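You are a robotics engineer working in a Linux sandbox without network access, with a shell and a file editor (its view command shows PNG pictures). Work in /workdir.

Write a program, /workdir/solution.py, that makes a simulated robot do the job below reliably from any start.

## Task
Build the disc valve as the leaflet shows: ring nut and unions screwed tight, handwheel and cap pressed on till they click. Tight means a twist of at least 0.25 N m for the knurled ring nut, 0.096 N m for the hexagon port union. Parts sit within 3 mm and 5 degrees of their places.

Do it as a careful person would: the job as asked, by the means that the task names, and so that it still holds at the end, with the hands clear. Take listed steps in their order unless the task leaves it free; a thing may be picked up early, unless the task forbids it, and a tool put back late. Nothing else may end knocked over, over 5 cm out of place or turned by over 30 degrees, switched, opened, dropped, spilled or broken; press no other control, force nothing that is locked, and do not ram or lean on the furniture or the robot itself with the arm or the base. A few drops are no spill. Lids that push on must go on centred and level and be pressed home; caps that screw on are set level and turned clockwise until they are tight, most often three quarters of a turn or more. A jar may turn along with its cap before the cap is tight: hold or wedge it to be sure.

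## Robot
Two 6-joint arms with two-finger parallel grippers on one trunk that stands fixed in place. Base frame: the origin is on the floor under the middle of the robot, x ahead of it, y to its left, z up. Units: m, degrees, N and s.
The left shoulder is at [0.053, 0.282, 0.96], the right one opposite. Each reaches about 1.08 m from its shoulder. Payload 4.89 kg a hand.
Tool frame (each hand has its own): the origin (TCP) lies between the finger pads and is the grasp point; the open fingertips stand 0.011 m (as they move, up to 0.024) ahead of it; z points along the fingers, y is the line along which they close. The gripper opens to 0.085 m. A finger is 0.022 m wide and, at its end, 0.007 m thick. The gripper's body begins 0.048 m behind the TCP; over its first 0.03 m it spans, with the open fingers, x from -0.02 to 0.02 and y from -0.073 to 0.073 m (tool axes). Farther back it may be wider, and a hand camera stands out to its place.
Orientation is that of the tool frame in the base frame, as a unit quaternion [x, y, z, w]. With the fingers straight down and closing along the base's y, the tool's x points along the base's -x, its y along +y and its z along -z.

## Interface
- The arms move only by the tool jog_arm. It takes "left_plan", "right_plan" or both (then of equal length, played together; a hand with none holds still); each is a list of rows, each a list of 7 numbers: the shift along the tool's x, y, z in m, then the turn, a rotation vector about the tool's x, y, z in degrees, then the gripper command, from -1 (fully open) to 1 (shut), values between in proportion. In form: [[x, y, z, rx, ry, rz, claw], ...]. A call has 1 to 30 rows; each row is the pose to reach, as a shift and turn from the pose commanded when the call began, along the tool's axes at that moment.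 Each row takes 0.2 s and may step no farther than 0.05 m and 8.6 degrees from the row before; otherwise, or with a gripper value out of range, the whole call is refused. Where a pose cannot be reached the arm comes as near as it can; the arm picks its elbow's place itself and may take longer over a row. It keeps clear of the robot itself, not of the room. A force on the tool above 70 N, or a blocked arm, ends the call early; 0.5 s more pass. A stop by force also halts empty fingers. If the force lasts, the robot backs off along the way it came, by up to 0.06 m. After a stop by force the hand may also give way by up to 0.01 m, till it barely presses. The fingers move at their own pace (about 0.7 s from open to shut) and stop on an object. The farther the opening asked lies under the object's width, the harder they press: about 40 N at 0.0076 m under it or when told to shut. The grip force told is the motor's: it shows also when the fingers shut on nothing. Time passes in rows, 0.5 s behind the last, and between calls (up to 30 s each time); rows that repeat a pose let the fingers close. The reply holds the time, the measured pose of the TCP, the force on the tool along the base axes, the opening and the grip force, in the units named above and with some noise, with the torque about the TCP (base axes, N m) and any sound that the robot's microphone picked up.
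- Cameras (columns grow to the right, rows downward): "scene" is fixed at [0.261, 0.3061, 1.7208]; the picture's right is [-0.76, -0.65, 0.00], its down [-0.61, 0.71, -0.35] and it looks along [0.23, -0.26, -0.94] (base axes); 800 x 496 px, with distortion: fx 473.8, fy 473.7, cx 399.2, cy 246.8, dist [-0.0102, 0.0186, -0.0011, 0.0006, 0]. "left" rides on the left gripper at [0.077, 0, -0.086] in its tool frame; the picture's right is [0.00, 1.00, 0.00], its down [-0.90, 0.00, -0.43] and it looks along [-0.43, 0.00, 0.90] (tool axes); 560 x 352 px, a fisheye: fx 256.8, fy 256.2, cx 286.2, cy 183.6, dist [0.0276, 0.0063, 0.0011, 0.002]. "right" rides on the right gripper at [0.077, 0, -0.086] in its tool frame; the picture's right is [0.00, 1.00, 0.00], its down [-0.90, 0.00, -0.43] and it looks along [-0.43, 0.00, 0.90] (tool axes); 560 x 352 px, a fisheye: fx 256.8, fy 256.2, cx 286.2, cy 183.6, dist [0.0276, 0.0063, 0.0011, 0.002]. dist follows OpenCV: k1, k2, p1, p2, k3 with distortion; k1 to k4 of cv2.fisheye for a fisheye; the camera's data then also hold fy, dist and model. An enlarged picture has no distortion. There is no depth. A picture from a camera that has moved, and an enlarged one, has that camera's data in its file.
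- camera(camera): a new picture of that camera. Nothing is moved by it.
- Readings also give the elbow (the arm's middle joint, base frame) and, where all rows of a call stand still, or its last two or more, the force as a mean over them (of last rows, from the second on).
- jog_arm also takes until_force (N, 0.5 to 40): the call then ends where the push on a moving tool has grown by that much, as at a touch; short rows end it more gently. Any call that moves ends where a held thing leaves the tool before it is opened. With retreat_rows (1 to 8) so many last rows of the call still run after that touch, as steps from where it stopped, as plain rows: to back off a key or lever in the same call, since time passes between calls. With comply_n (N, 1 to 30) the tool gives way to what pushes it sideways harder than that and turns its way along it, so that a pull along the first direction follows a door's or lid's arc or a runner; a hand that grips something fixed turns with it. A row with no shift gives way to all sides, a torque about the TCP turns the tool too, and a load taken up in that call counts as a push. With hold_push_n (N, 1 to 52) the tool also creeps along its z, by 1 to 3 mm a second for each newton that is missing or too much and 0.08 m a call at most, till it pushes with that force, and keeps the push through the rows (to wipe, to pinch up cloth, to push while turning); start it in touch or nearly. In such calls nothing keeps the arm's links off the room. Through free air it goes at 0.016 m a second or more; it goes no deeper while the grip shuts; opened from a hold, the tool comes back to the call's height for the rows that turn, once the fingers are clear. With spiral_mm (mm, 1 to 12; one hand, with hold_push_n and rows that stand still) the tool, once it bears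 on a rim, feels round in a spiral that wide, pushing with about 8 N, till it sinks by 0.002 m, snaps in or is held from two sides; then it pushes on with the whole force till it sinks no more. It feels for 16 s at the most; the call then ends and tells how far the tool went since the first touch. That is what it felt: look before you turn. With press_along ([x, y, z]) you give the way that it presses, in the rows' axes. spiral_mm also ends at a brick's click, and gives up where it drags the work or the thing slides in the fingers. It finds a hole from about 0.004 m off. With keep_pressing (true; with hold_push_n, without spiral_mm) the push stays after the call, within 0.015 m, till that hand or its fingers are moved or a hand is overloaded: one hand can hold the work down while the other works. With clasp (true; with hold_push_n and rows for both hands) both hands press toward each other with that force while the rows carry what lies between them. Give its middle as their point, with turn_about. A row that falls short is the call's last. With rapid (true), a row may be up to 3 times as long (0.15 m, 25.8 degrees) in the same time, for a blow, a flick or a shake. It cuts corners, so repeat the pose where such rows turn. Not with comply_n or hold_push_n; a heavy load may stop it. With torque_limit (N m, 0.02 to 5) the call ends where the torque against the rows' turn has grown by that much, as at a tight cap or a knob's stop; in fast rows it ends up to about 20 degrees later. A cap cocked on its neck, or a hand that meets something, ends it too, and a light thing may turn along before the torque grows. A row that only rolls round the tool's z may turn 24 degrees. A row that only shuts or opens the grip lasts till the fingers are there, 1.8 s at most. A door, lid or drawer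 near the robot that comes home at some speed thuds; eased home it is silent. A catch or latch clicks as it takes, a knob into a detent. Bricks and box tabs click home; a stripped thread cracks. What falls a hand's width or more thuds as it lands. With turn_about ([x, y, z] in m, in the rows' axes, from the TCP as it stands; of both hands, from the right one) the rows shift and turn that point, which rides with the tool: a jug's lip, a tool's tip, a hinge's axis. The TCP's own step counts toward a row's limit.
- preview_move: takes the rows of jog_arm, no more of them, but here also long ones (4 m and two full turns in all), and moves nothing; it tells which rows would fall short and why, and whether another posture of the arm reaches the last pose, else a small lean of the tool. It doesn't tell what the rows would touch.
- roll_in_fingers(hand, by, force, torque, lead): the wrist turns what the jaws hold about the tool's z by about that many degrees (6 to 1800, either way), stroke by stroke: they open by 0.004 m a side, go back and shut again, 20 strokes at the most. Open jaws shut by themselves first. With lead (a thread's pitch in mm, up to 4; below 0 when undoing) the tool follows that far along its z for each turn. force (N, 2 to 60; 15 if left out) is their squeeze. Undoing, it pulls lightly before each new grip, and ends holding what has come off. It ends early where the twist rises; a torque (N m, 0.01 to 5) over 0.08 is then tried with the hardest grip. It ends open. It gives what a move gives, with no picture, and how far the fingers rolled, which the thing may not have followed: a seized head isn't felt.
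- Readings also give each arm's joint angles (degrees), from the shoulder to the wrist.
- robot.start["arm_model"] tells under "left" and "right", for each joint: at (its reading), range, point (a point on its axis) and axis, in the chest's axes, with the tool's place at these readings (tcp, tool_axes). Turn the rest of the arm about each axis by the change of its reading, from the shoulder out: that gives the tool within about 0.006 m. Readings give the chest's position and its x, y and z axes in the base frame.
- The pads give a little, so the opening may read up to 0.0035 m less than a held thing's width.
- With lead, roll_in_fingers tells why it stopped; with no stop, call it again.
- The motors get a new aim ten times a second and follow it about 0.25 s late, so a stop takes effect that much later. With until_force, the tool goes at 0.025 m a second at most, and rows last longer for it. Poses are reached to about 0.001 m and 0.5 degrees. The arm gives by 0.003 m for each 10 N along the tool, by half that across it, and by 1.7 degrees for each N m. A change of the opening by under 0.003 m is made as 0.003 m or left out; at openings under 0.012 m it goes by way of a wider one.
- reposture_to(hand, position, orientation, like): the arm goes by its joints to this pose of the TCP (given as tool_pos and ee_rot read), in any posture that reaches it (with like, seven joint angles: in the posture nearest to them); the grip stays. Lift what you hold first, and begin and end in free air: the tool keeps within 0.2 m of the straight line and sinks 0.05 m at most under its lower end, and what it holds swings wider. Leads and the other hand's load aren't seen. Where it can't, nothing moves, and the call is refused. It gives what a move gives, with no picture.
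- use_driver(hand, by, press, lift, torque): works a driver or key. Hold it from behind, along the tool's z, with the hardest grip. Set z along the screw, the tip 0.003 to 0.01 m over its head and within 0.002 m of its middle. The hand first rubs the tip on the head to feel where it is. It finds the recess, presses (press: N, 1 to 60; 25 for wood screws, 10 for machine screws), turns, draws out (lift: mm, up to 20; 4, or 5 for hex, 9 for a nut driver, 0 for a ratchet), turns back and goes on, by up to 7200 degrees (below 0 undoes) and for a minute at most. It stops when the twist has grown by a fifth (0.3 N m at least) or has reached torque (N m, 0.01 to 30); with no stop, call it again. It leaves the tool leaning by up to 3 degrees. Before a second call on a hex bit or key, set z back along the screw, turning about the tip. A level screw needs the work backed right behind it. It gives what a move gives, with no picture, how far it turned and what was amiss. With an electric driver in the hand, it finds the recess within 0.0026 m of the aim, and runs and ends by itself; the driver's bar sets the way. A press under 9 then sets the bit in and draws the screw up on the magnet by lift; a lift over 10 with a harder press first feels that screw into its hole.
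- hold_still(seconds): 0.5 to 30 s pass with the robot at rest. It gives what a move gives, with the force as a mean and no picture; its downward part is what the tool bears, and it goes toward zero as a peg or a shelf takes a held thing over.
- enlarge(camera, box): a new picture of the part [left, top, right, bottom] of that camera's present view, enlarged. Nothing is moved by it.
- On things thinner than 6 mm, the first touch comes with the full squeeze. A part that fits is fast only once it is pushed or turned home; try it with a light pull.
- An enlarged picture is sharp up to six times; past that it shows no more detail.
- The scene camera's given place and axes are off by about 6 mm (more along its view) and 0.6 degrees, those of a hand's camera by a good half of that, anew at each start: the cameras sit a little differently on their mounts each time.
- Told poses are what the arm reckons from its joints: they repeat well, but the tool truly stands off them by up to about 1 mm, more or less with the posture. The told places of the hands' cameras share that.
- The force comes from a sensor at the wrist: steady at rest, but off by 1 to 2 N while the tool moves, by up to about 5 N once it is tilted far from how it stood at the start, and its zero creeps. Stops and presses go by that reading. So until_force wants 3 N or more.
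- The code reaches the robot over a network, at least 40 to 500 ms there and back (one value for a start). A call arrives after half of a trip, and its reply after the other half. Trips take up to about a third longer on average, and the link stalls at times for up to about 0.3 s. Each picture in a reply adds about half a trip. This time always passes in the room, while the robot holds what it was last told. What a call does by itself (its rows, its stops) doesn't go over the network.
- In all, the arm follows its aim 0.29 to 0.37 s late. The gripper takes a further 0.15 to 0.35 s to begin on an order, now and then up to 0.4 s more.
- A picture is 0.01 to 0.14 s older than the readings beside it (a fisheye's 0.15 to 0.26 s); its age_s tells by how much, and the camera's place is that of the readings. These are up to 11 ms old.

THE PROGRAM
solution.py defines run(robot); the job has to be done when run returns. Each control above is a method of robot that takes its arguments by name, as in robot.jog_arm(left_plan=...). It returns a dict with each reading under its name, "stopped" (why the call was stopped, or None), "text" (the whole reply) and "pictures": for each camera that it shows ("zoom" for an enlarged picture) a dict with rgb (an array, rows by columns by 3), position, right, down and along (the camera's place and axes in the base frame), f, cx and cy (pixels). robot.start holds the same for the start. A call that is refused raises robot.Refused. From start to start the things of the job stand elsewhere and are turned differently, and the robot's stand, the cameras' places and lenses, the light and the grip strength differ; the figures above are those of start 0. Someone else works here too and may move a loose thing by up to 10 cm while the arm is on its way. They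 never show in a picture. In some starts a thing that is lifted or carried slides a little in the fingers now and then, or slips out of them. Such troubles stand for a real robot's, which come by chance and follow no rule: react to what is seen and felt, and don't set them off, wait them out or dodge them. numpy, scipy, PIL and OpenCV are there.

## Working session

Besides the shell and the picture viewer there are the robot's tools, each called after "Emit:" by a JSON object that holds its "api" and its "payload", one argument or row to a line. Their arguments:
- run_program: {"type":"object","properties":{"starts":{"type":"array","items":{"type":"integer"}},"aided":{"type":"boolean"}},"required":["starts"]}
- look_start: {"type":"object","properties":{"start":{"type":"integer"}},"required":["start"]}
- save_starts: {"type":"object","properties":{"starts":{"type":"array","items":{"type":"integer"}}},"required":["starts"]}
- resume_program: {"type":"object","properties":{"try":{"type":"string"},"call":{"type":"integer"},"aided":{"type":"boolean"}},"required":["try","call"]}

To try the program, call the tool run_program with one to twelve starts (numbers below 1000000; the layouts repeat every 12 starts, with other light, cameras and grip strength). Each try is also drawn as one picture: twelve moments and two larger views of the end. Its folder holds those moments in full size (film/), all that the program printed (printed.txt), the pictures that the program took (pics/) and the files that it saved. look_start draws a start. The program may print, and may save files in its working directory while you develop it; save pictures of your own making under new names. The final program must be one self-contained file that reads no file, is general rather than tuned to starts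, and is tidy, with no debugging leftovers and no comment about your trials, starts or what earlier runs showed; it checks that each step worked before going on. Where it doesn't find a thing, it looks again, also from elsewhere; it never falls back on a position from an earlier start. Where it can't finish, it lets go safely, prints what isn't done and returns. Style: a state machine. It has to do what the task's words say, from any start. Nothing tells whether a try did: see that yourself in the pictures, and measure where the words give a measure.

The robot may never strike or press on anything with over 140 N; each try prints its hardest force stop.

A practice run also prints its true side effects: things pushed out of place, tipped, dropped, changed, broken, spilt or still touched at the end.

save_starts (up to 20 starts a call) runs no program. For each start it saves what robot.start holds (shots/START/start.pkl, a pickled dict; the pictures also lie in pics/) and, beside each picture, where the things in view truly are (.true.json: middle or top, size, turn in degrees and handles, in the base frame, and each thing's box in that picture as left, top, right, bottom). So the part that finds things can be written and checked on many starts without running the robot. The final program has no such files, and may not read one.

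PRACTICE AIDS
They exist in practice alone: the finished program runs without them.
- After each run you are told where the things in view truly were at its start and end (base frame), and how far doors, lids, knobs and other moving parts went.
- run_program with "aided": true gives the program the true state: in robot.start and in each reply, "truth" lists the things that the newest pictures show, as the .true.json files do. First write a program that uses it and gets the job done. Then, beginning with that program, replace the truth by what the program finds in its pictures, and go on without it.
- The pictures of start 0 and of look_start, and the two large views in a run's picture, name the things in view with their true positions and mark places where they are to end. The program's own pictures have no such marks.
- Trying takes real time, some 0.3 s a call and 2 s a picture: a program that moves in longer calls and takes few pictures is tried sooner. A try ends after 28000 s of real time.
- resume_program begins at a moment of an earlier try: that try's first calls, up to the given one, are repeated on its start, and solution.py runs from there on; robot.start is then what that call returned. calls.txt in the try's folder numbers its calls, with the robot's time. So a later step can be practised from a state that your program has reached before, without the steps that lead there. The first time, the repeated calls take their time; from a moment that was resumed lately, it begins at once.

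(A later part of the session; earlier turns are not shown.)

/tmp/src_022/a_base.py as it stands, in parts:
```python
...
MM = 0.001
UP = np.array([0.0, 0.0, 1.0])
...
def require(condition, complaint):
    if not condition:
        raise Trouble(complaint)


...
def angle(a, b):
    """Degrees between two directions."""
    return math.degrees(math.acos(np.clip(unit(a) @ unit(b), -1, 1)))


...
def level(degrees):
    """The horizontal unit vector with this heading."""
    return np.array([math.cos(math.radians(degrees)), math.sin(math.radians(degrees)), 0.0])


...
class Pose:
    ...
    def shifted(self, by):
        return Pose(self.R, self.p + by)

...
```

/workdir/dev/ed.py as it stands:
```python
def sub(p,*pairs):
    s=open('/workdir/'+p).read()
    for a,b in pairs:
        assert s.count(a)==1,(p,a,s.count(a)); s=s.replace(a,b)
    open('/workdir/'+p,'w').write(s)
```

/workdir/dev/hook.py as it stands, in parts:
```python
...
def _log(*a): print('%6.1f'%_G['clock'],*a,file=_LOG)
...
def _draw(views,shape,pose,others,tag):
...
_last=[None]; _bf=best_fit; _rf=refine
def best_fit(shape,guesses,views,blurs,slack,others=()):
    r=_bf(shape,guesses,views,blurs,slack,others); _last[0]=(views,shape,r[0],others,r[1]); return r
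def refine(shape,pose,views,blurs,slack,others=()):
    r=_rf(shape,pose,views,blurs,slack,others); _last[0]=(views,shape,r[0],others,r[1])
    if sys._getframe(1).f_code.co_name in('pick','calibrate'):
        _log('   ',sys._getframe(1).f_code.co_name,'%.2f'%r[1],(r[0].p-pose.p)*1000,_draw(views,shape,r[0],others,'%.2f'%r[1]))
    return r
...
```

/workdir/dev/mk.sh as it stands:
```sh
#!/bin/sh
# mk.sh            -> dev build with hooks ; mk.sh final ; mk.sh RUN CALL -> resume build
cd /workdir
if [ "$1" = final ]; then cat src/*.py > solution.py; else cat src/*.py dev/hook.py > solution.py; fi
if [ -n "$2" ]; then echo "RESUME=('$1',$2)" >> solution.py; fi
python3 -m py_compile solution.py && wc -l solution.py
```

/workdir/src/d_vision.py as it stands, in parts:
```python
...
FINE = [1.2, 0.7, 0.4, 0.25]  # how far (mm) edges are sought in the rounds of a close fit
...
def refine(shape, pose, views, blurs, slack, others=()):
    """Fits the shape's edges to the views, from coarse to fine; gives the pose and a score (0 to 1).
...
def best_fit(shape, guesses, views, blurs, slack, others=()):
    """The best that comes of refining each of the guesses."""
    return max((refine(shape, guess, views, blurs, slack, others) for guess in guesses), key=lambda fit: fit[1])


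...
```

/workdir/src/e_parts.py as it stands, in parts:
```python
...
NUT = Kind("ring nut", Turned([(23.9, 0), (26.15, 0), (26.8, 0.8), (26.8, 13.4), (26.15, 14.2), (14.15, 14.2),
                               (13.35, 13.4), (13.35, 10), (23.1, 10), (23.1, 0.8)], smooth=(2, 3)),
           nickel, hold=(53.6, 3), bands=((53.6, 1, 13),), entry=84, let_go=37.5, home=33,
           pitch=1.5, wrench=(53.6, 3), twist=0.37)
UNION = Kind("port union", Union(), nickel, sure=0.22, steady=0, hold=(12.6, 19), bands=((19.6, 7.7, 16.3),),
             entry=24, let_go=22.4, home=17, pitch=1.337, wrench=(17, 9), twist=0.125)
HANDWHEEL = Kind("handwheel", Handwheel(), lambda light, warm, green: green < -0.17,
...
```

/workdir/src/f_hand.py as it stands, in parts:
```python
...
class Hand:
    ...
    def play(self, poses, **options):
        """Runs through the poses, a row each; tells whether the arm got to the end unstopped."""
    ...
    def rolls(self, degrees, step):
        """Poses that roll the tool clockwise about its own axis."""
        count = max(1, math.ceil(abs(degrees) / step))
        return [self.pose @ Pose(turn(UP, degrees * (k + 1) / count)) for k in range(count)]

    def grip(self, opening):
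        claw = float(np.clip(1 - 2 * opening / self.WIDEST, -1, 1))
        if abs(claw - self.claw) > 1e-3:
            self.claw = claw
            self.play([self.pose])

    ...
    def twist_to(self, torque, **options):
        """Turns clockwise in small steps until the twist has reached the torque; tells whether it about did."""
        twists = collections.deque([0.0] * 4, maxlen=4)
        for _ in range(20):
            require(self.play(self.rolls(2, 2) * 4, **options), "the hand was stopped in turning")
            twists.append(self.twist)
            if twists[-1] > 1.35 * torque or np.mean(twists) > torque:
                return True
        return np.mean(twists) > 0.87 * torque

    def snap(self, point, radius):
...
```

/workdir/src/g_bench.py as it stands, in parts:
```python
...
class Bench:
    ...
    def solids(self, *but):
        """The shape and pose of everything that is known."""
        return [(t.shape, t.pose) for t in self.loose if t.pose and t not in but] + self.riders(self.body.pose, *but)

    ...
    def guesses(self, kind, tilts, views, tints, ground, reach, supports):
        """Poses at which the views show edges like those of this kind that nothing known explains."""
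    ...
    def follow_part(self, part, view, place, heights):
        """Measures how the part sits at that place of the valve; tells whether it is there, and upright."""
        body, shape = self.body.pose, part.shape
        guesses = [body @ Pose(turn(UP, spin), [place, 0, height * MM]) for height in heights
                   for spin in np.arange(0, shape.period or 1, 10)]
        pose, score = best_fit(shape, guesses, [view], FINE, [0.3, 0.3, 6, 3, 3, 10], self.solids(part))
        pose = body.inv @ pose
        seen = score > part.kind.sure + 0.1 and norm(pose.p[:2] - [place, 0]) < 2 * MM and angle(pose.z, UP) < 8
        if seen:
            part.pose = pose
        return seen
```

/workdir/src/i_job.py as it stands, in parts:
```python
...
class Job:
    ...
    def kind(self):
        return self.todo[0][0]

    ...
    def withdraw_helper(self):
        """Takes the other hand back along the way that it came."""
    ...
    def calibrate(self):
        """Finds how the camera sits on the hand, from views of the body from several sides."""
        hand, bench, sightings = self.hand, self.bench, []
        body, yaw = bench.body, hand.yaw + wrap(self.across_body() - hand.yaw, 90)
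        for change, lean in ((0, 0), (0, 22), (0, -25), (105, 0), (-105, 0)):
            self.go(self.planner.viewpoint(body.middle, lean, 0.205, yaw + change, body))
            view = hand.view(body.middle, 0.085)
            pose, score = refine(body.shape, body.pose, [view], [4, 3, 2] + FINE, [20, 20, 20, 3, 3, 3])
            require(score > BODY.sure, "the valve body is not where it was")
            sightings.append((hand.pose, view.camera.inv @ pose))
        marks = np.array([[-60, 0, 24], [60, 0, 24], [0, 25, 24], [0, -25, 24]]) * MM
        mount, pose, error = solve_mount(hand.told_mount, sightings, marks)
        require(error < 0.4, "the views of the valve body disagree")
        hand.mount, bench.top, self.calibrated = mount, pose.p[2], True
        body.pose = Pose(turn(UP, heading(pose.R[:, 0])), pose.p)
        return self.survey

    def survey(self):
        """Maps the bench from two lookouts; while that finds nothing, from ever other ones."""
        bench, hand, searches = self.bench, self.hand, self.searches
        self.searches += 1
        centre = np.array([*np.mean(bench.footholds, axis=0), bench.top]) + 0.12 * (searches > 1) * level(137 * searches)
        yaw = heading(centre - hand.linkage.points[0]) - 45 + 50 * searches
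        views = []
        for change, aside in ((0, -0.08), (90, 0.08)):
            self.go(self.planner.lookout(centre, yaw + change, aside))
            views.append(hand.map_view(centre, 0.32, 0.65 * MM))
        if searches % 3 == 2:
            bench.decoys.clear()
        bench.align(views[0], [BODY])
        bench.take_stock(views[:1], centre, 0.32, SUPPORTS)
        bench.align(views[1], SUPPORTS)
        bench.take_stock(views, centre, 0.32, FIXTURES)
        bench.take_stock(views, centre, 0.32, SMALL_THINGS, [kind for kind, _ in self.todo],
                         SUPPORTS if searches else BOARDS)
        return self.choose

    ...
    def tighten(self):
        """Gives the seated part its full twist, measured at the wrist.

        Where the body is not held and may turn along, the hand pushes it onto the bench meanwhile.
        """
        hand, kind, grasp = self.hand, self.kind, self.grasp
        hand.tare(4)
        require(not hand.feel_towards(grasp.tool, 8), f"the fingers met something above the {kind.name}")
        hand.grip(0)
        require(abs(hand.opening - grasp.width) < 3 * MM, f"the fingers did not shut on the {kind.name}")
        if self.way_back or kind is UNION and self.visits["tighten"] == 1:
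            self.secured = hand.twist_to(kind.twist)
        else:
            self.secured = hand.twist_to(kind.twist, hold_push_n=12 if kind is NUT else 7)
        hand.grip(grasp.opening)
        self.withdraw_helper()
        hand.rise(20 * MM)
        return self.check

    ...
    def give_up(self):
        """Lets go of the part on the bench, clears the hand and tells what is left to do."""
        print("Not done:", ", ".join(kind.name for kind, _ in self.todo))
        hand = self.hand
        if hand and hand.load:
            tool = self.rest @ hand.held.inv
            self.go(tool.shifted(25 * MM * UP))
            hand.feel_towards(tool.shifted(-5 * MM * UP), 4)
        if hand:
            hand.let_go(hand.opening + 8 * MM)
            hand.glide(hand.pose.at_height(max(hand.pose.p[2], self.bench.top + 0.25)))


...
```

```bash
cd /workdir; cat > /tmp/e1.py <<'EOF'
exec(open('dev/ed.py').read())
sub('src/f_hand.py',('''        """Turns clockwise in small steps until the twist has reached the torque; tells whether it about did."""
        twists = collections.deque([0.0] * 4, maxlen=4)
        for _ in range(20):
            require(self.play(self.rolls(2, 2) * 4, **options), "the hand was stopped in turning")
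            twists.append(self.twist)
            if twists[-1] > 1.35 * torque or np.mean(twists) > torque:
                return True
        return np.mean(twists) > 0.87 * torque
''','''        """Turns clockwise in small steps until the twist stays at that torque; tells whether it about did."""
        twists = [0.0] * 3
        for _ in range(24):
            step = 5.5 * torque if twists[-1] < torque else 0.2
            require(self.play(self.rolls(step, step) * 4, **options), "the hand was stopped in turning")
            twists.append(self.twist)
            if np.median(twists[-3:]) > torque and min(twists[-3:]) > 0.8 * torque:
                return True
        return np.median(twists[-5:]) > 0.82 * torque
'''))
sub('src/e_parts.py',('wrench=(17, 9), twist=0.125','wrench=(17, 10), twist=0.16'))
sub('src/i_job.py',('''        if self.way_back or kind is UNION and self.visits["tighten"] == 1:
            self.secured = hand.twist_to(kind.twist)
        else:
            self.secured = hand.twist_to(kind.twist, hold_push_n=12 if kind is NUT else 7)
        hand.grip(grasp.opening)
''','''        push = {} if self.way_back else {"hold_push_n": 12 if kind is NUT else 9}
        self.secured = hand.twist_to(kind.twist, **push) and hand.pose.p[2] > grasp.tool.p[2] - 2.3 * MM
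        hand.grip(grasp.opening)
'''),
('''            pose, score = refine(body.shape, body.pose, [view], [4, 3, 2] + FINE, [20, 20, 20, 3, 3, 3])
''','''            guesses = [body.pose] + [body.pose.shifted(7 * MM * level(60 * k)) for k in range(6)]
            pose, score = best_fit(body.shape, guesses, [view], [4, 3, 2] + FINE, [20, 20, 20, 3, 3, 3])
'''),
('''        hand = self.hand
        if hand and hand.load:
''','''        hand = self.hand
        self.withdraw_helper()
        if hand and hand.load:
'''))
sub('src/g_bench.py',('''        pose, score = best_fit(shape, guesses, [view], FINE, [0.3, 0.3, 6, 3, 3, 10], self.solids(part))
        pose = body.inv @ pose
''','''        level_fit, tilted_fit = (best_fit(shape, guesses, [view], FINE, [0.3, 0.3, 6, tilt, tilt, 10], self.solids(part))
                                 for tilt in (0.3, 3))
        pose, score = tilted_fit if tilted_fit[1] > level_fit[1] + 0.05 else level_fit
        pose = body.inv @ pose
'''))
EOF
python3 /tmp/e1.py; cat src/d_vision.py
```

```text
# ---------------------------------------------------------------- pictures and edge fitting

FINE = [1.2, 0.7, 0.4, 0.25]  # how far (mm) edges are sought in the rounds of a close fit


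def in_sight(points, eye, solids):
    """Which points have none of the solids between them and the eye."""
    free = np.ones(len(points), bool)
    if not len(points):
        return free
    middle = points.mean(0)
    spread = np.linalg.norm(points - middle, axis=1).max()
    steps = np.geomspace(1.5 * MM, max(norm(eye - middle) - 0.04, 0.02), 28)
    sight = points[:, None] + unit(eye - points)[:, None] * steps[:, None]
    for shape, pose in solids:
        near = np.linalg.norm(sight.mean(0) - pose @ shape.middle, axis=1) < shape.size + spread
        if near.any():
            free[free] = shape.distance(pose.inv @ sight[free][:, near]).min(1) > -0.3 * MM
    return free


class View:
    """An undistorted picture with its camera's pose, and the things known to stand in it."""

    DIRECTIONS = 12

    def __init__(self, rgb, f, centre, camera, blockers=()):
        self.rgb = np.asarray(rgb, np.float32)
        self.f, self.centre = f, np.asarray(centre, float)
        self.camera, self.blockers = camera, list(blockers)
        tone, light = cv2.GaussianBlur(self.rgb, (0, 0), 0.9), cv2.GaussianBlur(self.rgb, (0, 0), 6) + 24
        self.slopes = [cv2.Sobel(tone, cv2.CV_32F, *d, ksize=3, scale=1 / 8) / light for d in ((1, 0), (0, 1))]
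        self.grain = float(np.median(np.linalg.norm(self.slopes[0][::3, ::3], axis=2)))
        self.shown = cv2.erode(np.uint8(self.rgb.max(2) > 0), np.ones((5, 5)), borderValue=0) > 0
        self.smaller = None

    def coarse(self, point, pixel_size):
        """This view, halved as often as keeps its pixels at that point under the given size."""
        if 2 * self.pixel_size(point) > pixel_size or min(self.rgb.shape[:2]) < 60:
            return self
        if self.smaller is None:
            rows, columns = (n // 2 for n in self.rgb.shape[:2])
            rgb = self.rgb[:2 * rows, :2 * columns].reshape(rows, 2, columns, 2, 3).mean((1, 3))
            self.smaller = View(rgb, self.f / 2, (self.centre - 0.5) / 2, self.camera)
        self.smaller.camera, self.smaller.blockers = self.camera, self.blockers
        return self.smaller.coarse(point, pixel_size)

    def project(self, points):
        local = self.camera.inv @ points
        return self.f * local[..., :2] / np.maximum(local[..., 2:], 1e-3) + self.centre

    def cells(self, pixels):
        """The rows and columns of these pixels, kept within the picture."""
        return tuple(np.clip(np.round(pixels[..., 1 - k]), 0, self.shown.shape[k] - 1).astype(np.int32)
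                     for k in (0, 1))

    def shows(self, point):
        return self.shown[self.cells(self.project(point))] and in_sight(point[None], self.camera.p, self.blockers)[0]

    def pixel_size(self, point):
        return max((self.camera.inv @ point)[2], 0.03) / self.f

    def visible_edges(self, shape, pose, others, most=400):
        """The shape's edge points that this view shows, and their normals in the picture.

        Of points that fall together in the picture, only the nearest counts.
        """
        eye, size = pose.inv @ self.camera.p, self.pixel_size(pose.p)
        local, tangents = shape.edges(eye)
        pixels = self.project(pose @ local)
        along = self.project(pose @ (local + 1e-4 * tangents)) - pixels
        order = np.argsort(np.linalg.norm(local - eye, axis=1))
        order = order[np.linalg.norm(along[order], axis=1) > 0.3e-4 / size]
        tiles = np.round(pixels[order] / max(1.5, 0.7 * MM / size)) @ [1, 1e4]
        kept = np.sort(order[np.unique(tiles, return_index=True)[1]])
        kept = kept[np.linspace(0, len(kept) - 1, min(most, len(kept))).astype(int)]
        steps = np.geomspace(0.5 * MM, 2 * shape.size, 26)
        sight = local[kept, None] + unit(eye - local[kept])[:, None] * steps[:, None]
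        kept = kept[shape.distance(sight).min(1) > -0.1 * MM]
        if others is not None:
            kept = kept[self.shown[self.cells(pixels[kept])]]
            kept = kept[in_sight(pose @ local[kept], self.camera.p, [*self.blockers, *others])]
        return pose @ local[kept], unit(along[kept, ::-1] * [1, -1])

    def strength(self, slope):
        return slope ** 2 / (slope ** 2 + (5 * self.grain + 0.006) ** 2)

    def edge_maps(self):
        """For each direction of the normal, how much more an edge shows than round about."""
        gx, gy = self.slopes
        xx, xy, yy = (gx * gx).sum(2), (gx * gy).sum(2), (gy * gy).sum(2)
        maps = []
        for k in range(self.DIRECTIONS):
            nx, ny, _ = level(180 * k / self.DIRECTIONS).tolist()
            across = np.maximum(xx * nx * nx + 2 * xy * nx * ny + yy * ny * ny, 0)
            aside, across = xx + yy - across, np.sqrt(across)
            weight = self.strength(across) * np.exp(-aside / (0.35 * across + self.grain) ** 2)
            maps.append((weight - 0.6 * cv2.GaussianBlur(weight, (0, 0), 4)) * self.shown)
        return np.float32(maps)

    def votes(self, maps, shape, pose, shifts):
        """How well the shape's edges lie on the maps when it is shifted in y (rows) and x (columns).

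        The view has to look straight down.
        """
        points, normals = self.visible_edges(shape, pose, None, 140)
        moves = (self.f / (self.camera.p[2] - points[:, 2]))[:, None, None] * shifts[:, None] * [1, -1]
        rows, columns = self.cells(self.project(points)[:, None] + moves)
        layers = np.round(np.arctan2(*normals.T[::-1]) / np.pi * self.DIRECTIONS).astype(np.int32) % self.DIRECTIONS
        rows = (layers[:, None] * maps.shape[1] + rows) * maps.shape[2]
        return sum(maps.take(rows[k:k + 20, :, None] + columns[k:k + 20, None, :]).sum(0)
                   for k in range(0, len(points) + 1, 20)) / (len(points) + 3)

    def cover(self, shape, pose):
        """The mask of the pixels within the shape's outline."""
        hull = cv2.convexHull(np.round(self.project(pose @ shape.skin)).astype(np.int32))
        return cv2.fillConvexPoly(np.zeros(self.shown.shape, np.uint8), hull, 1) > 0

    def tracing(self, shape, pose):
        """The mask of the pixels near the shape's edges."""
        marks = np.ones(self.shown.shape, np.uint8)
        marks[self.cells(self.project(self.visible_edges(shape, pose, None, 2000)[0]))] = 0
        return cv2.distanceTransform(marks, cv2.DIST_L2, 3) * self.pixel_size(pose.p) < 2.8 * MM

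    def match(self, points, normals, blur):
        """How far (pixels) each edge point should move along its normal, and how sure that is."""
        reach = math.ceil(2.5 * blur) + 1
        offsets = np.arange(-reach, reach + 1, dtype=np.float32)
        grid = (self.project(points)[:, None] + normals[:, None] * offsets[:, None]).astype(np.float32)
        gx, gy = (cv2.remap(s, grid, None, cv2.INTER_LINEAR) for s in self.slopes)
        nx, ny = normals.T[:, :, None, None]
        across = np.linalg.norm(gx * nx + gy * ny, axis=2)
        aside = np.linalg.norm(gy * nx - gx * ny, axis=2)[:, 1:-1]
        before, here, after = across[:, :-2], across[:, 1:-1], across[:, 2:]
        peak = (here > before) & (here >= after)
        offsets = offsets[1:-1] + peak * 0.5 * (before - after) / np.minimum(before - 2 * here + after, -1e-9)
        weight = peak * self.strength(here) * np.exp(-(aside / (0.35 * here + self.grain)) ** 2
                                                     - 0.5 * (offsets / blur) ** 2)
        return (weight ** 2 * offsets).sum(1) / ((weight ** 2).sum(1) + 1e-12), weight.max(1)


def to_pixels(picture, rays):
    """Where a picture shows these directions of its camera's frame."""
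    if picture.get("model") == "fisheye":
        off = np.arctan2(np.hypot(rays[..., 0], rays[..., 1]), rays[..., 2])
        bent = off * (1 + sum(k * off ** (2 * n + 2) for n, k in enumerate(picture["dist"])))
        flat = bent[..., None] * unit(rays[..., :2])
    else:
        flat = rays[..., :2] / np.maximum(rays[..., 2:], 1e-3)
    return flat * np.float32([picture["f"], picture.get("fy", picture["f"])]) + np.float32([picture["cx"], picture["cy"]])


def overhead(pictures, camera, target, reach, pixel_size):
    """Joins pictures from one camera pose into a view straight down on the square round the target."""
    down, count = Pose(np.diag([1.0, -1.0, -1.0]), camera.p), round(2 * reach / pixel_size)
    offset = down.inv @ target
    f, centre = offset[2] / pixel_size, count / 2 - offset[:2] / pixel_size
    grid = np.stack(np.meshgrid(np.arange(count), np.arange(count)), -1) - centre
    rays = np.dstack([grid, np.full((count, count), f)]).astype(np.float32) @ np.float32(down.R.T @ camera.R)
    rgb = np.zeros((count, count, 3), np.float32)
    for picture in pictures:
        pixels = to_pixels(picture, rays).astype(np.float32)
        tile = cv2.remap(np.float32(picture["rgb"]) + 1, pixels, None, cv2.INTER_LINEAR)
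        inset = np.minimum(pixels, np.float32(picture["rgb"].shape[1::-1]) - 1 - pixels).min(2)
        both = (inset > 0) & (rgb[..., 1] > 0)
        if both.sum() > 1000:
            tile *= np.median(rgb[both][::7] / tile[both][::7], axis=0)
        share = np.where(both, np.minimum(inset / 25, 1), inset > 0)[..., None]
        rgb += share * (tile - rgb)
    return View(rgb, f, centre, down)


def stances(shape, tilts, heights):
    """Poses of the shape with its middle over the origin and its lowest point at one of the heights."""
    step = min(15.0, math.degrees(5 * MM / shape.size))
    poses = []
    for tilt in tilts:
        sine = math.sin(math.radians(tilt))
        yaws = np.linspace(0, 360, max(1, math.ceil(360 * sine / step - 0.01)), endpoint=False)
        spins = np.arange(0, shape.period, shape.yaw_step) if shape.period else [0]
        for yaw, spin in itertools.product(yaws, spins):
            R = turn(UP, yaw) @ turn([0, 1, 0], tilt) @ turn(UP, spin)
            x, y, _ = R @ shape.middle
            poses += [Pose(R, [-x, -y, height - (shape.skin @ R[2]).min()]) for height in heights]
    return poses


def busy_spots(views, maps, size, ground, reach, count):
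    """The places at which the views' maps hold edges of many directions within a ball of this size."""
    step = 2 * MM
    line = np.arange(-reach, reach, step)
    places = ground + np.stack(np.meshgrid(line, line, [14 * MM]), -1)[:, :, 0]
    total, witnesses = np.zeros(places.shape[:2]), np.zeros(places.shape[:2])
    for view, layers in zip(views, maps):
        layers = np.array([cv2.GaussianBlur(np.maximum(layer, 0), (0, 0), 0.5 * size / view.pixel_size(ground))
                           for layer in layers])
        cells = view.cells(view.project(places))
        layers = layers[:, cells[0], cells[1]]
        aligned = sum(np.exp(2j * np.pi * k / len(layers)) * layer for k, layer in enumerate(layers))
        total += (layers.sum(0) - np.abs(aligned)) * view.shown[cells]
        witnesses += view.shown[cells]
    total /= np.maximum(witnesses, 1)
    peaks = (total == ndimage.maximum_filter(total, round(2 * size / step))) & (total > 0.1 * total.max())
    return places[peaks][np.argsort(-total[peaks])[:count]] - 14 * MM * UP


def scan(shape, poses, views, maps, spot, reach, step):
    """Each pose's best placing within reach of the spot, with its votes: the best first."""
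    shifts = np.arange(-reach, reach + step / 2, step)
    found = []
    for pose in poses:
        votes = sum(view.votes(layers, shape, pose.shifted(spot), shifts) for view, layers in zip(views, maps))
        row, column = np.unravel_index(votes.argmax(), votes.shape)
        found.append((votes[row, column], pose.shifted(spot + [shifts[column], shifts[row], 0])))
    return sorted(found, key=lambda pair: -pair[0])


def distinct(found, count):
    """The first few poses of a scan that differ in their axes."""
    best = []
    for _, pose in found:
        if len(best) < count and all(angle(other.z, pose.z) > 25 for other in best):
            best.append(pose)
    return best


def refine(shape, pose, views, blurs, slack, others=()):
    """Fits the shape's edges to the views, from coarse to fine; gives the pose and a score (0 to 1).

    blurs (mm) tell how far edges are sought in each round. slack holds the spread that is expected
    round the prior pose: in mm along the three axes, then in degrees about them.
    """
    prior = pose
    stiffness = np.diag(1 / (np.array(slack) * ([MM] * 3 + [math.radians(1)] * 3)) ** 2)
    for blur in blurs:
        sights = [view.coarse(pose @ shape.middle, blur * MM / 1.2) for view in views]
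        sights = [(view, *view.visible_edges(shape, pose, others)) for view in sights]
        sights = [(view, pose.inv @ points, normals) for view, points, normals in sights if len(points) > 10]
        if not sights:
            return pose, 0.0
        for _ in range(3):
            middle = pose @ shape.middle
            drift = np.concatenate([middle - prior @ shape.middle,
                                    Rotation.from_matrix(pose.R @ prior.R.T).as_rotvec()])
            matrix, vector, weights = stiffness.copy(), -stiffness @ drift, []
            for view, local, normals in sights:
                points, size = pose @ local, view.pixel_size(middle)
                width = max(1.2, blur * MM / size)
                pull, weight = view.match(points, normals, width)
                seen = view.camera.inv @ points
                slope = np.column_stack([normals, -np.sum(normals * seen[:, :2], 1) / seen[:, 2]])
                slope = (view.f * slope / seen[:, 2:]) @ view.camera.R.T
                rows = np.hstack([slope, np.cross(points - middle, slope)])
                trust = weight * 40 / len(points) / max(0.5 * width, 0.1 * MM / size) ** 2
                matrix += rows.T @ (rows * trust[:, None])
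                vector += rows.T @ (pull * trust)
                weights.append(weight)
            step = np.linalg.solve(matrix, vector)
            pose = pose.turned(Rotation.from_rotvec(step[3:]).as_matrix(), middle).shifted(step[:3])
    weights = np.concatenate(weights)
    thirds = np.clip(np.concatenate([local[:, 2] for _, local, _ in sights]) * 3 // shape.height, 0, 2)
    means = [(weights[thirds == k].sum() + 8 * weights.mean()) / ((thirds == k).sum() + 8) for k in range(3)]
    return pose, float(0.7 * weights.mean() + 0.3 * min(means))


def best_fit(shape, guesses, views, blurs, slack, others=()):
    """The best that comes of refining each of the guesses."""
    return max((refine(shape, guess, views, blurs, slack, others) for guess in guesses), key=lambda fit: fit[1])


def blue_spots(view, height):
    """Where a view straight down shows blue patches at that height, those of the valve body's size first."""
    tones = np.log(cv2.GaussianBlur(view.rgb, (0, 0), 1) + 8)
    red, green, blue = np.moveaxis(tones - np.median(tones[view.shown], axis=0), 2, 0)
    scale, rated = (view.camera.p[2] - height) / view.f, []
    for least in (0.5, 0.8, 1.1):
        mask = np.uint8((blue - red > least) & (blue - green > 0.4 * least))
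        for outline in cv2.findContours(mask, cv2.RETR_EXTERNAL, cv2.CHAIN_APPROX_SIMPLE)[0]:
            middle, sides, _ = cv2.minAreaRect(outline)
            misfit = np.abs(np.log((np.sort(sides) + 1) * scale / [0.055, 0.135])).sum()
            rated.append((misfit, view.camera @ (scale * np.array([*(middle - view.centre), view.f]))))
    spots = []
    for misfit, spot in sorted(rated, key=lambda pair: pair[0]):
        if misfit < 1.2 and all(norm(spot - other) > 40 * MM for other in spots):
            spots.append(spot)
    return spots[:4]


def solve_mount(mount, sightings, marks):
    """The camera's pose on the hand, from (tool pose, pose in the camera) pairs of one thing."""
    thing = sightings[0][0] @ mount @ sightings[0][1]

    def misses(x):
        there = thing.nudged(x[6:]) @ marks
        gaps = [((tool @ mount.nudged(x[:6]) @ seen) @ marks - there).ravel() for tool, seen in sightings]
        return np.concatenate(gaps + [0.05 * x[:3], 0.03 * x[3:6]]) / MM

    answer = optimize.least_squares(misses, np.zeros(12), loss="soft_l1", f_scale=0.3, x_scale=MM)
    return mount.nudged(answer.x[:6]), thing.nudged(answer.x[6:]), float(np.sqrt(np.mean(answer.fun ** 2)))


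def solve_camera(camera, points, rays):
    """The camera's pose, near the given one, from which the points lie on these rays of its frame."""
    def misses(x):
        local = camera.nudged(x).inv @ points
        return np.concatenate([np.cross(local, rays).ravel(), 0.4 * x[:3], 0.06 * x[3:]]) / MM

    return camera.nudged(optimize.least_squares(misses, np.zeros(6), loss="soft_l1", f_scale=0.5, x_scale=MM).x)
```

```bash
cd /workdir; cat > /tmp/e2.py <<'EOF'
exec(open('dev/ed.py').read())
sub('src/g_bench.py',('''        level_fit, tilted_fit = (best_fit(shape, guesses, [view], FINE, [0.3, 0.3, 6, tilt, tilt, 10], self.solids(part))
                                 for tilt in (0.3, 3))
        pose, score = tilted_fit if tilted_fit[1] > level_fit[1] + 0.05 else level_fit
''','''        attempt = lambda tilt: best_fit(shape, guesses, [view], FINE, [0.3, 0.3, 6, tilt, tilt, 10], self.solids(part))
        pose, score = attempt(3)
        if angle(pose.z, UP) > 2 and (upright := attempt(0.3))[1] > score - 0.05:
            pose, score = upright
'''))
sub('src/d_vision.py',('''    return flat * np.float32([picture["f"], picture.get("fy", picture["f"])]) + np.float32([picture["cx"], picture["cy"]])
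''','''    focal_lengths = np.float32([picture["f"], picture.get("fy", picture["f"])])
    return flat * focal_lengths + np.float32([picture["cx"], picture["cy"]])
'''))
sub('dev/hook.py',("""    if sys._getframe(1).f_code.co_name in('pick','calibrate'):""","""    if sys._getframe(1).f_code.co_name in('pick',):"""),
("""r=_bf(shape,guesses,views,blurs,slack,others); _last[0]=(views,shape,r[0],others,r[1]); return r""",
"""r=_bf(shape,guesses,views,blurs,slack,others); _last[0]=(views,shape,r[0],others,r[1])
    if sys._getframe(1).f_code.co_name=='calibrate': _log('    calibrate %.2f'%r[1],(r[0].p-guesses[0].p)*1000,_draw(views,shape,r[0],others,'%.2f'%r[1]))
    return r"""))
EOF
python3 /tmp/e2.py; awk 'length>120{print FILENAME": "FNR": "length}' src/*.py; dev/mk.sh; cat dev/mon.sh
```

```text
src/i_job.py: 161: 121
2165 solution.py
#!/bin/bash
while true; do (date +%T; free -m | sed -n 2p; top -b -n1 | sed -n '3p;8,14p') >> /tmp/mon.txt; sleep 120; done
```

```bash
cd /workdir; sed -n 161p src/i_job.py; python3 - <<'EOF'
exec(open('dev/ed.py').read())
sub('src/i_job.py',('''        centre = np.array([*np.mean(bench.footholds, axis=0), bench.top]) + 0.12 * (searches > 1) * level(137 * searches)
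''','''        centre = np.array([*np.mean(bench.footholds, axis=0), bench.top])
        centre += 0.12 * (searches > 1) * level(137 * searches)
'''))
EOF
dev/mk.sh
```

```text
        centre = np.array([*np.mean(bench.footholds, axis=0), bench.top]) + 0.12 * (searches > 1) * level(137 * searches)
2166 solution.py
```

Emit:
{"api": "run_program", "payload": {
  "starts": [12,15,17,18,22,23,25,26],
  "aided": true
}}

```text
start 12: the program ran to its end; ended at 1025 s after 500 calls; force stops 0; side effects: none; picture: runs/024_start12/film.png
truly, at the start (base frame, m): blue valve body middle [0.514, 0.05, 0.759], turned -134.0 degrees; white valve seat middle [0.604, 0.021, 0.761], turned 126.0 degrees; slotted valve spindle middle [0.566, -0.141, 0.781], turned -24.0 degrees; bronze thrust bearing middle [0.423, 0.047, 0.763], turned -79.0 degrees; brass valve bonnet middle [0.614, -0.093, 0.771], turned 148.0 degrees; knurled ring nut middle [0.363, 0.124, 0.747], turned 145.0 degrees; hexagon port union middle [0.431, 0.141, 0.749], turned 135.0 degrees; hexagon port union middle [0.314, 0.056, 0.748], turned 37.0 degrees; red valve handwheel middle [0.484, -0.091, 0.765], turned 135.0 degrees; white handwheel cap middle [0.474, 0.213, 0.748], turned 29.0 degrees; steel plug gauge middle [0.547, 0.229, 0.78], turned 169.0 degrees; disc valve leaflet middle [0.778, -0.127, 0.873], turned -135.0 degrees; wooden gauge case middle [0.704, 0.136, 0.753], turned -135.0 degrees; steel ring gauge middle [0.619, 0.308, 0.751], turned -121.0 degrees; black kit board middle [0.587, -0.066, 0.748], turned -135.0 degrees; black kit board middle [0.434, 0.088, 0.748], turned -135.0 degrees
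truly, at the end (base frame, m): blue valve body middle [0.517, 0.048, 0.759], turned -141.0 degrees; white valve seat middle [0.517, 0.048, 0.761], turned 63.0 degrees; slotted valve spindle middle [0.517, 0.048, 0.791], turned -27.0 degrees; bronze thrust bearing middle [0.517, 0.048, 0.777], turned -78.0 degrees; brass valve bonnet middle [0.517, 0.048, 0.787], turned 141.0 degrees; knurled ring nut middle [0.517, 0.048, 0.78], turned -65.0 degrees; hexagon port union middle [0.475, 0.014, 0.771], turned -150.0 degrees; hexagon port union middle [0.559, 0.082, 0.771], turned -141.0 degrees; red valve handwheel middle [0.517, 0.048, 0.822], turned 144.0 degrees; white handwheel cap middle [0.517, 0.048, 0.834], turned 30.0 degrees; black kit board middle [0.434, 0.088, 0.748], turned -135.0 degrees; black kit board middle [0.587, -0.066, 0.748], turned -135.0 degrees; steel plug gauge middle [0.547, 0.229, 0.78], turned 169.0 degrees; wooden gauge case middle [0.704, 0.136, 0.753], turned -135.0 degrees; disc valve leaflet middle [0.778, -0.127, 0.873], turned -135.0 degrees; steel ring gauge middle [0.619, 0.308, 0.751], turned -121.0 degrees
place: the seat does not go in
tighten: the other hand cannot get back
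The valve is built.
clock 1024.8 calls 500 real 1929 rss 337

start 15: the program ran to its end; ended at 970 s after 510 calls; force stops 0; side effects: none; picture: runs/024_start15/film.png
truly, at the start (base frame, m): blue valve body middle [0.467, -0.001, 0.759], turned 39.0 degrees; white valve seat middle [0.557, 0.064, 0.745], turned -112.0 degrees; slotted valve spindle middle [0.566, -0.141, 0.781], turned -24.0 degrees; bronze thrust bearing middle [0.523, 0.125, 0.747], turned -38.0 degrees; brass valve bonnet middle [0.614, -0.093, 0.771], turned 148.0 degrees; knurled ring nut middle [0.609, 0.005, 0.763], turned 64.0 degrees; hexagon port union middle [0.446, 0.206, 0.748], turned -161.0 degrees; hexagon port union middle [0.366, 0.096, 0.748], turned -42.0 degrees; red valve handwheel middle [0.513, -0.091, 0.765], turned 61.0 degrees; white handwheel cap middle [0.369, 0.017, 0.748], turned 75.0 degrees; steel plug gauge middle [0.547, 0.229, 0.78], turned 169.0 degrees; steel ring gauge middle [0.619, 0.308, 0.751], turned -121.0 degrees; wooden gauge case middle [0.704, 0.136, 0.753], turned -135.0 degrees; black kit board middle [0.587, -0.066, 0.748], turned -135.0 degrees; disc valve leaflet middle [0.778, -0.127, 0.873], turned -135.0 degrees; black kit board middle [0.426, 0.094, 0.748], turned -135.0 degrees
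truly, at the end (base frame, m): blue valve body middle [0.466, 0.0, 0.759], turned 38.0 degrees; white valve seat middle [0.466, 0.0, 0.761], turned -66.0 degrees; slotted valve spindle middle [0.466, 0.0, 0.791], turned -33.0 degrees; bronze thrust bearing middle [0.466, 0.0, 0.777], turned -42.0 degrees; brass valve bonnet middle [0.466, 0.0, 0.787], turned 141.0 degrees; knurled ring nut middle [0.466, 0.0, 0.78], turned 101.0 degrees; hexagon port union middle [0.424, -0.034, 0.771], turned 166.0 degrees; hexagon port union middle [0.427, 0.115, 0.764], turned -135.0 degrees; red valve handwheel middle [0.513, -0.091, 0.765], turned 61.0 degrees; white handwheel cap middle [0.369, 0.017, 0.748], turned 75.0 degrees
place: the bonnet does not go in
inspect: the port union is not where it was
inspect: the port union is not where it was
inspect: the port union is not where it was
inspect: the port union is not where it was
inspect: the port union is not where it was
pick: the hand was stopped on its way
pick: the hand was stopped on its way
survey: there is no free way for the hand
survey: there is no free way for the hand
survey: there is no free way for the hand
survey: there is no free way for the hand
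survey: there is no free way for the hand
survey: there is no free way for the hand
survey: there is no free way for the hand
survey: there is no free way for the hand
survey: there is no free way for the hand
survey: there is no free way for the hand
survey: there is no free way for the hand
survey: there is no free way for the hand
Not done: port union, handwheel, cap
clock 969.6 calls 510 real 1760 rss 429

start 17: the program ran to its end; ended at 63 s after 74 calls; force stops 14, the hardest at 115 N; side effects: none; picture: runs/024_start17/film.png
truly, at the start (base frame, m): blue valve body middle [0.401, 0.069, 0.759], turned -136.0 degrees; white valve seat middle [0.591, 0.025, 0.761], turned -25.0 degrees; slotted valve spindle middle [0.495, -0.071, 0.781], turned -24.0 degrees; bronze thrust bearing middle [0.517, 0.144, 0.747], turned -53.0 degrees; brass valve bonnet middle [0.543, -0.023, 0.771], turned 148.0 degrees; knurled ring nut middle [0.538, 0.076, 0.763], turned 64.0 degrees; hexagon port union middle [0.308, 0.185, 0.748], turned 148.0 degrees; hexagon port union middle [0.438, 0.268, 0.748], turned -158.0 degrees; red valve handwheel middle [0.463, 0.019, 0.765], turned 85.0 degrees; white handwheel cap middle [0.473, 0.176, 0.748], turned -98.0 degrees; steel ring gauge middle [0.549, 0.379, 0.751], turned -121.0 degrees; steel plug gauge middle [0.477, 0.3, 0.78], turned 169.0 degrees; wooden gauge case middle [0.634, 0.206, 0.753], turned -135.0 degrees; disc valve leaflet middle [0.707, -0.056, 0.873], turned -135.0 degrees; black kit board middle [0.516, 0.004, 0.748], turned -135.0 degrees; black kit board middle [0.356, 0.165, 0.748], turned -135.0 degrees
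truly, at the end (base frame, m): blue valve body middle [0.401, 0.069, 0.759], turned -136.0 degrees; white valve seat middle [0.591, 0.025, 0.761], turned -25.0 degrees; slotted valve spindle middle [0.495, -0.071, 0.781], turned -24.0 degrees; bronze thrust bearing middle [0.517, 0.144, 0.747], turned -53.0 degrees; brass valve bonnet middle [0.543, -0.023, 0.771], turned 148.0 degrees; knurled ring nut middle [0.538, 0.076, 0.763], turned 64.0 degrees; hexagon port union middle [0.308, 0.185, 0.748], turned 148.0 degrees; hexagon port union middle [0.438, 0.268, 0.748], turned -158.0 degrees; red valve handwheel middle [0.463, 0.019, 0.765], turned 85.0 degrees; white handwheel cap middle [0.473, 0.176, 0.748], turned -98.0 degrees; steel plug gauge middle [0.477, 0.3, 0.78], turned 169.0 degrees; steel ring gauge middle [0.549, 0.379, 0.751], turned -121.0 degrees; wooden gauge case middle [0.634, 0.206, 0.753], turned -135.0 degrees
find_body: a hand was stopped on its way
find_body: a hand was stopped on its way
find_body: a hand was stopped on its way
find_body: a hand was stopped on its way
find_body: a hand was stopped on its way
find_body: a hand was stopped on its way
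find_body: a hand was stopped on its way
find_body: a hand was stopped on its way
find_body: a hand was stopped on its way
find_body: a hand was stopped on its way
find_body: a hand cannot rise
find_body: a hand was stopped on its way
find_body: a hand cannot rise
find_body: a hand was stopped on its way
find_body: a hand was stopped on its way
find_body: a hand was stopped on its way
Not done: seat, spindle, bearing, bonnet, ring nut, port union, port union, handwheel, cap
clock 63.0 calls 74 real 74 rss 147

start 18: the program ran to its end; ended at 937 s after 491 calls; force stops 0; side effects: none; picture: runs/024_start18/film.png
truly, at the start (base frame, m): blue valve body middle [0.464, 0.09, 0.759], turned 47.0 degrees; white valve seat middle [0.632, 0.002, 0.761], turned -25.0 degrees; slotted valve spindle middle [0.536, -0.094, 0.781], turned -24.0 degrees; bronze thrust bearing middle [0.373, 0.212, 0.747], turned 87.0 degrees; brass valve bonnet middle [0.584, -0.046, 0.771], turned 148.0 degrees; knurled ring nut middle [0.578, 0.052, 0.763], turned 65.0 degrees; hexagon port union middle [0.473, 0.238, 0.748], turned 24.0 degrees; hexagon port union middle [0.464, 0.186, 0.75], turned 40.0 degrees; red valve handwheel middle [0.285, 0.105, 0.749], turned -108.0 degrees; white handwheel cap middle [0.335, 0.167, 0.748], turned 47.0 degrees; disc valve leaflet middle [0.742, -0.092, 0.873], turned -135.0 degrees; black kit board middle [0.557, -0.019, 0.748], turned -135.0 degrees; steel ring gauge middle [0.584, 0.344, 0.751], turned -121.0 degrees; steel plug gauge middle [0.512, 0.264, 0.78], turned 169.0 degrees; black kit board middle [0.391, 0.129, 0.748], turned -135.0 degrees; wooden gauge case middle [0.669, 0.171, 0.753], turned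 -135.0 degrees
truly, at the end (base frame, m): blue valve body middle [0.466, 0.087, 0.759], turned 44.0 degrees; white valve seat middle [0.466, 0.087, 0.761], turned -84.0 degrees; slotted valve spindle middle [0.466, 0.087, 0.791], turned -20.0 degrees; bronze thrust bearing middle [0.466, 0.087, 0.777], turned 76.0 degrees; brass valve bonnet middle [0.467, 0.087, 0.787], turned 143.0 degrees; knurled ring nut middle [0.466, 0.087, 0.78], turned -141.0 degrees; hexagon port union middle [0.505, 0.125, 0.771], turned -111.0 degrees; hexagon port union middle [0.427, 0.05, 0.771], turned -151.0 degrees; red valve handwheel middle [0.466, 0.087, 0.822], turned -92.0 degrees; white handwheel cap middle [0.466, 0.087, 0.833], turned 81.0 degrees; black kit board middle [0.391, 0.129, 0.748], turned -135.0 degrees; black kit board middle [0.557, -0.019, 0.748], turned -135.0 degrees; steel plug gauge middle [0.512, 0.264, 0.78], turned 169.0 degrees; wooden gauge case middle [0.669, 0.171, 0.753], turned -135.0 degrees; disc valve leaflet middle [0.742, -0.092, 0.873], turned -135.0 degrees; steel ring gauge middle [0.584, 0.344, 0.751], turned -121.0 degrees
The valve is built.
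clock 937.4 calls 491 real 1863 rss 353

start 22: the program ran to its end; ended at 1133 s after 616 calls; force stops 0; side effects: none; picture: runs/024_start22/film.png
truly, at the start (base frame, m): blue valve body middle [0.532, 0.059, 0.759], turned -135.0 degrees; white valve seat middle [0.482, -0.041, 0.745], turned 45.0 degrees; slotted valve spindle middle [0.601, -0.106, 0.781], turned -24.0 degrees; bronze thrust bearing middle [0.55, 0.226, 0.747], turned -47.0 degrees; brass valve bonnet middle [0.649, -0.058, 0.771], turned 148.0 degrees; knurled ring nut middle [0.607, 0.033, 0.763], turned -146.0 degrees; hexagon port union middle [0.505, 0.168, 0.748], turned 145.0 degrees; hexagon port union middle [0.395, 0.171, 0.748], turned -59.0 degrees; red valve handwheel middle [0.549, -0.055, 0.765], turned 61.0 degrees; white handwheel cap middle [0.414, 0.025, 0.748], turned 121.0 degrees; steel plug gauge middle [0.583, 0.265, 0.78], turned 169.0 degrees; black kit board middle [0.439, 0.158, 0.748], turned -134.0 degrees; disc valve leaflet middle [0.812, -0.095, 0.873], turned -135.0 degrees; wooden gauge case middle [0.74, 0.171, 0.753], turned -135.0 degrees; steel ring gauge middle [0.655, 0.344, 0.751], turned -121.0 degrees; black kit board middle [0.622, -0.031, 0.748], turned -135.0 degrees
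truly, at the end (base frame, m): blue valve body middle [0.536, 0.062, 0.759], turned -142.0 degrees; white valve seat middle [0.537, 0.062, 0.761], turned -20.0 degrees; slotted valve spindle middle [0.537, 0.062, 0.791], turned -93.0 degrees; bronze thrust bearing middle [0.537, 0.062, 0.777], turned -96.0 degrees; brass valve bonnet middle [0.537, 0.062, 0.787], turned 61.0 degrees; knurled ring nut middle [0.536, 0.062, 0.78], turned -4.0 degrees; hexagon port union middle [0.579, 0.095, 0.771], turned -124.0 degrees; hexagon port union middle [0.494, 0.029, 0.771], turned 29.0 degrees; red valve handwheel middle [0.537, 0.062, 0.822], turned 53.0 degrees; white handwheel cap middle [0.537, 0.062, 0.834], turned 120.0 degrees; black kit board middle [0.622, -0.031, 0.748], turned -135.0 degrees; black kit board middle [0.439, 0.158, 0.748], turned -134.0 degrees; steel plug gauge middle [0.583, 0.265, 0.78], turned 169.0 degrees; wooden gauge case middle [0.74, 0.171, 0.753], turned -135.0 degrees; disc valve leaflet middle [0.812, -0.095, 0.873], turned -135.0 degrees; steel ring gauge middle [0.655, 0.344, 0.751], turned -121.0 degrees
place: the spindle has left the fingers
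place: the bonnet has left the fingers
place: the bonnet has left the fingers
set_down: the port union has left the fingers
place: the port union has left the fingers
The valve is built.
clock 1132.8 calls 616 real 2120 rss 373

start 23: the program ran to its end; ended at 964 s after 518 calls; force stops 0; side effects: none; picture: runs/024_start23/film.png
truly, at the start (base frame, m): blue valve body middle [0.477, 0.027, 0.759], turned 54.0 degrees; white valve seat middle [0.627, -0.08, 0.761], turned -25.0 degrees; slotted valve spindle middle [0.53, -0.177, 0.781], turned -24.0 degrees; bronze thrust bearing middle [0.329, 0.072, 0.747], turned -105.0 degrees; brass valve bonnet middle [0.578, -0.128, 0.771], turned 148.0 degrees; knurled ring nut middle [0.576, -0.017, 0.763], turned -8.0 degrees; hexagon port union middle [0.37, 0.102, 0.748], turned 155.0 degrees; hexagon port union middle [0.402, 0.16, 0.748], turned -55.0 degrees; red valve handwheel middle [0.36, -0.013, 0.765], turned -142.0 degrees; white handwheel cap middle [0.457, 0.183, 0.748], turned -72.0 degrees; disc valve leaflet middle [0.742, -0.162, 0.873], turned -135.0 degrees; steel plug gauge middle [0.512, 0.194, 0.78], turned 169.0 degrees; wooden gauge case middle [0.669, 0.101, 0.753], turned -135.0 degrees; steel ring gauge middle [0.584, 0.273, 0.751], turned -121.0 degrees; black kit board middle [0.552, -0.102, 0.748], turned -135.0 degrees; black kit board middle [0.391, 0.059, 0.748], turned -135.0 degrees
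truly, at the end (base frame, m): blue valve body middle [0.479, 0.029, 0.759], turned 42.0 degrees; white valve seat middle [0.479, 0.029, 0.761], turned -76.0 degrees; slotted valve spindle middle [0.479, 0.029, 0.791], turned -27.0 degrees; bronze thrust bearing middle [0.479, 0.029, 0.777], turned -115.0 degrees; brass valve bonnet middle [0.479, 0.029, 0.787], turned 94.0 degrees; knurled ring nut middle [0.479, 0.029, 0.78], turned 112.0 degrees; hexagon port union middle [0.439, -0.007, 0.771], turned -154.0 degrees; hexagon port union middle [0.519, 0.065, 0.771], turned -145.0 degrees; red valve handwheel middle [0.479, 0.029, 0.822], turned -123.0 degrees; white handwheel cap middle [0.479, 0.029, 0.834], turned -84.0 degrees; black kit board middle [0.391, 0.059, 0.748], turned -135.0 degrees; steel plug gauge middle [0.512, 0.194, 0.78], turned 169.0 degrees; black kit board middle [0.552, -0.102, 0.748], turned -135.0 degrees; wooden gauge case middle [0.669, 0.101, 0.753], turned -135.0 degrees; disc valve leaflet middle [0.742, -0.162, 0.873], turned -135.0 degrees; steel ring gauge middle [0.584, 0.273, 0.751], turned -121.0 degrees
place: the spindle does not go in
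place: the bonnet has left the fingers
The valve is built.
clock 963.6 calls 518 real 1823 rss 352

start 25: the program ran to its end; ended at 1236 s after 609 calls; force stops 0; side effects: none; picture: runs/024_start25/film.png
truly, at the start (base frame, m): blue valve body middle [0.492, 0.002, 0.759], turned -134.0 degrees; white valve seat middle [0.662, -0.045, 0.761], turned -25.0 degrees; slotted valve spindle middle [0.566, -0.141, 0.781], turned -24.0 degrees; bronze thrust bearing middle [0.56, -0.044, 0.763], turned -129.0 degrees; brass valve bonnet middle [0.554, 0.11, 0.757], turned -101.0 degrees; knurled ring nut middle [0.609, 0.005, 0.763], turned 64.0 degrees; hexagon port union middle [0.367, 0.005, 0.748], turned -103.0 degrees; hexagon port union middle [0.593, 0.077, 0.748], turned 162.0 degrees; red valve handwheel middle [0.489, -0.093, 0.765], turned -138.0 degrees; white handwheel cap middle [0.348, 0.111, 0.748], turned 160.0 degrees; steel ring gauge middle [0.619, 0.308, 0.751], turned -121.0 degrees; steel plug gauge middle [0.547, 0.229, 0.78], turned 169.0 degrees; wooden gauge case middle [0.704, 0.136, 0.753], turned -135.0 degrees; disc valve leaflet middle [0.778, -0.127, 0.873], turned -135.0 degrees; black kit board middle [0.587, -0.066, 0.748], turned -135.0 degrees; black kit board middle [0.441, 0.09, 0.748], turned -138.0 degrees
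truly, at the end (base frame, m): blue valve body middle [0.487, 0.002, 0.759], turned -144.0 degrees; white valve seat middle [0.487, 0.002, 0.761], turned 21.0 degrees; slotted valve spindle middle [0.487, 0.002, 0.791], turned -32.0 degrees; bronze thrust bearing middle [0.487, 0.002, 0.777], turned -137.0 degrees; brass valve bonnet middle [0.487, 0.002, 0.787], turned -40.0 degrees; knurled ring nut middle [0.487, 0.002, 0.78], turned -99.0 degrees; hexagon port union middle [0.444, -0.03, 0.771], turned -84.0 degrees; hexagon port union middle [0.531, 0.033, 0.771], turned -82.0 degrees; red valve handwheel middle [0.487, 0.002, 0.822], turned -129.0 degrees; white handwheel cap middle [0.487, 0.002, 0.834], turned 167.0 degrees; black kit board middle [0.441, 0.09, 0.748], turned -138.0 degrees; black kit board middle [0.587, -0.066, 0.748], turned -135.0 degrees; steel plug gauge middle [0.547, 0.229, 0.78], turned 169.0 degrees; wooden gauge case middle [0.704, 0.136, 0.753], turned -135.0 degrees; disc valve leaflet middle [0.778, -0.127, 0.873], turned -135.0 degrees; steel ring gauge middle [0.619, 0.308, 0.751], turned -121.0 degrees
inspect: the bonnet is not where it was
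inspect: the bonnet is not where it was
survey: the hand was stopped on its way
The valve is built.
clock 1235.9 calls 609 real 2298 rss 443

start 26: the program ran to its end; ended at 1094 s after 540 calls; force stops 0; side effects: none; picture: runs/024_start26/film.png
truly, at the start (base frame, m): blue valve body middle [0.47, -0.007, 0.759], turned -136.0 degrees; white valve seat middle [0.627, -0.08, 0.761], turned -25.0 degrees; slotted valve spindle middle [0.53, -0.177, 0.781], turned -24.0 degrees; bronze thrust bearing middle [0.307, 0.057, 0.747], turned -110.0 degrees; brass valve bonnet middle [0.578, -0.128, 0.771], turned 148.0 degrees; knurled ring nut middle [0.564, -0.011, 0.763], turned 42.0 degrees; hexagon port union middle [0.356, 0.123, 0.748], turned 27.0 degrees; hexagon port union middle [0.474, 0.079, 0.748], turned -35.0 degrees; red valve handwheel middle [0.432, 0.155, 0.758], turned -54.0 degrees; white handwheel cap middle [0.369, -0.049, 0.748], turned 61.0 degrees; steel plug gauge middle [0.512, 0.194, 0.78], turned 169.0 degrees; disc valve leaflet middle [0.742, -0.162, 0.873], turned -135.0 degrees; steel ring gauge middle [0.584, 0.273, 0.751], turned -121.0 degrees; wooden gauge case middle [0.669, 0.101, 0.753], turned -135.0 degrees; black kit board middle [0.391, 0.059, 0.748], turned -135.0 degrees; black kit board middle [0.552, -0.102, 0.748], turned -135.0 degrees
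truly, at the end (base frame, m): blue valve body middle [0.471, -0.008, 0.759], turned -136.0 degrees; white valve seat middle [0.471, -0.008, 0.761], turned 17.0 degrees; slotted valve spindle middle [0.471, -0.008, 0.791], turned -28.0 degrees; bronze thrust bearing middle [0.471, -0.007, 0.777], turned -109.0 degrees; brass valve bonnet middle [0.471, -0.008, 0.787], turned 141.0 degrees; knurled ring nut middle [0.471, -0.008, 0.78], turned 77.0 degrees; hexagon port union middle [0.431, -0.045, 0.771], turned -90.0 degrees; hexagon port union middle [0.51, 0.03, 0.771], turned -85.0 degrees; red valve handwheel middle [0.471, -0.008, 0.822], turned -30.0 degrees; white handwheel cap middle [0.471, -0.008, 0.834], turned 64.0 degrees; black kit board middle [0.391, 0.059, 0.748], turned -135.0 degrees; black kit board middle [0.552, -0.102, 0.748], turned -135.0 degrees; steel plug gauge middle [0.512, 0.194, 0.78], turned 169.0 degrees; wooden gauge case middle [0.669, 0.101, 0.753], turned -135.0 degrees; disc valve leaflet middle [0.742, -0.162, 0.873], turned -135.0 degrees; steel ring gauge middle [0.584, 0.273, 0.751], turned -121.0 degrees
inspect: the port union is not where it was
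inspect: the port union is not where it was
inspect: the port union is not where it was
The valve is built.
clock 1093.9 calls 540 real 2176 rss 360
```

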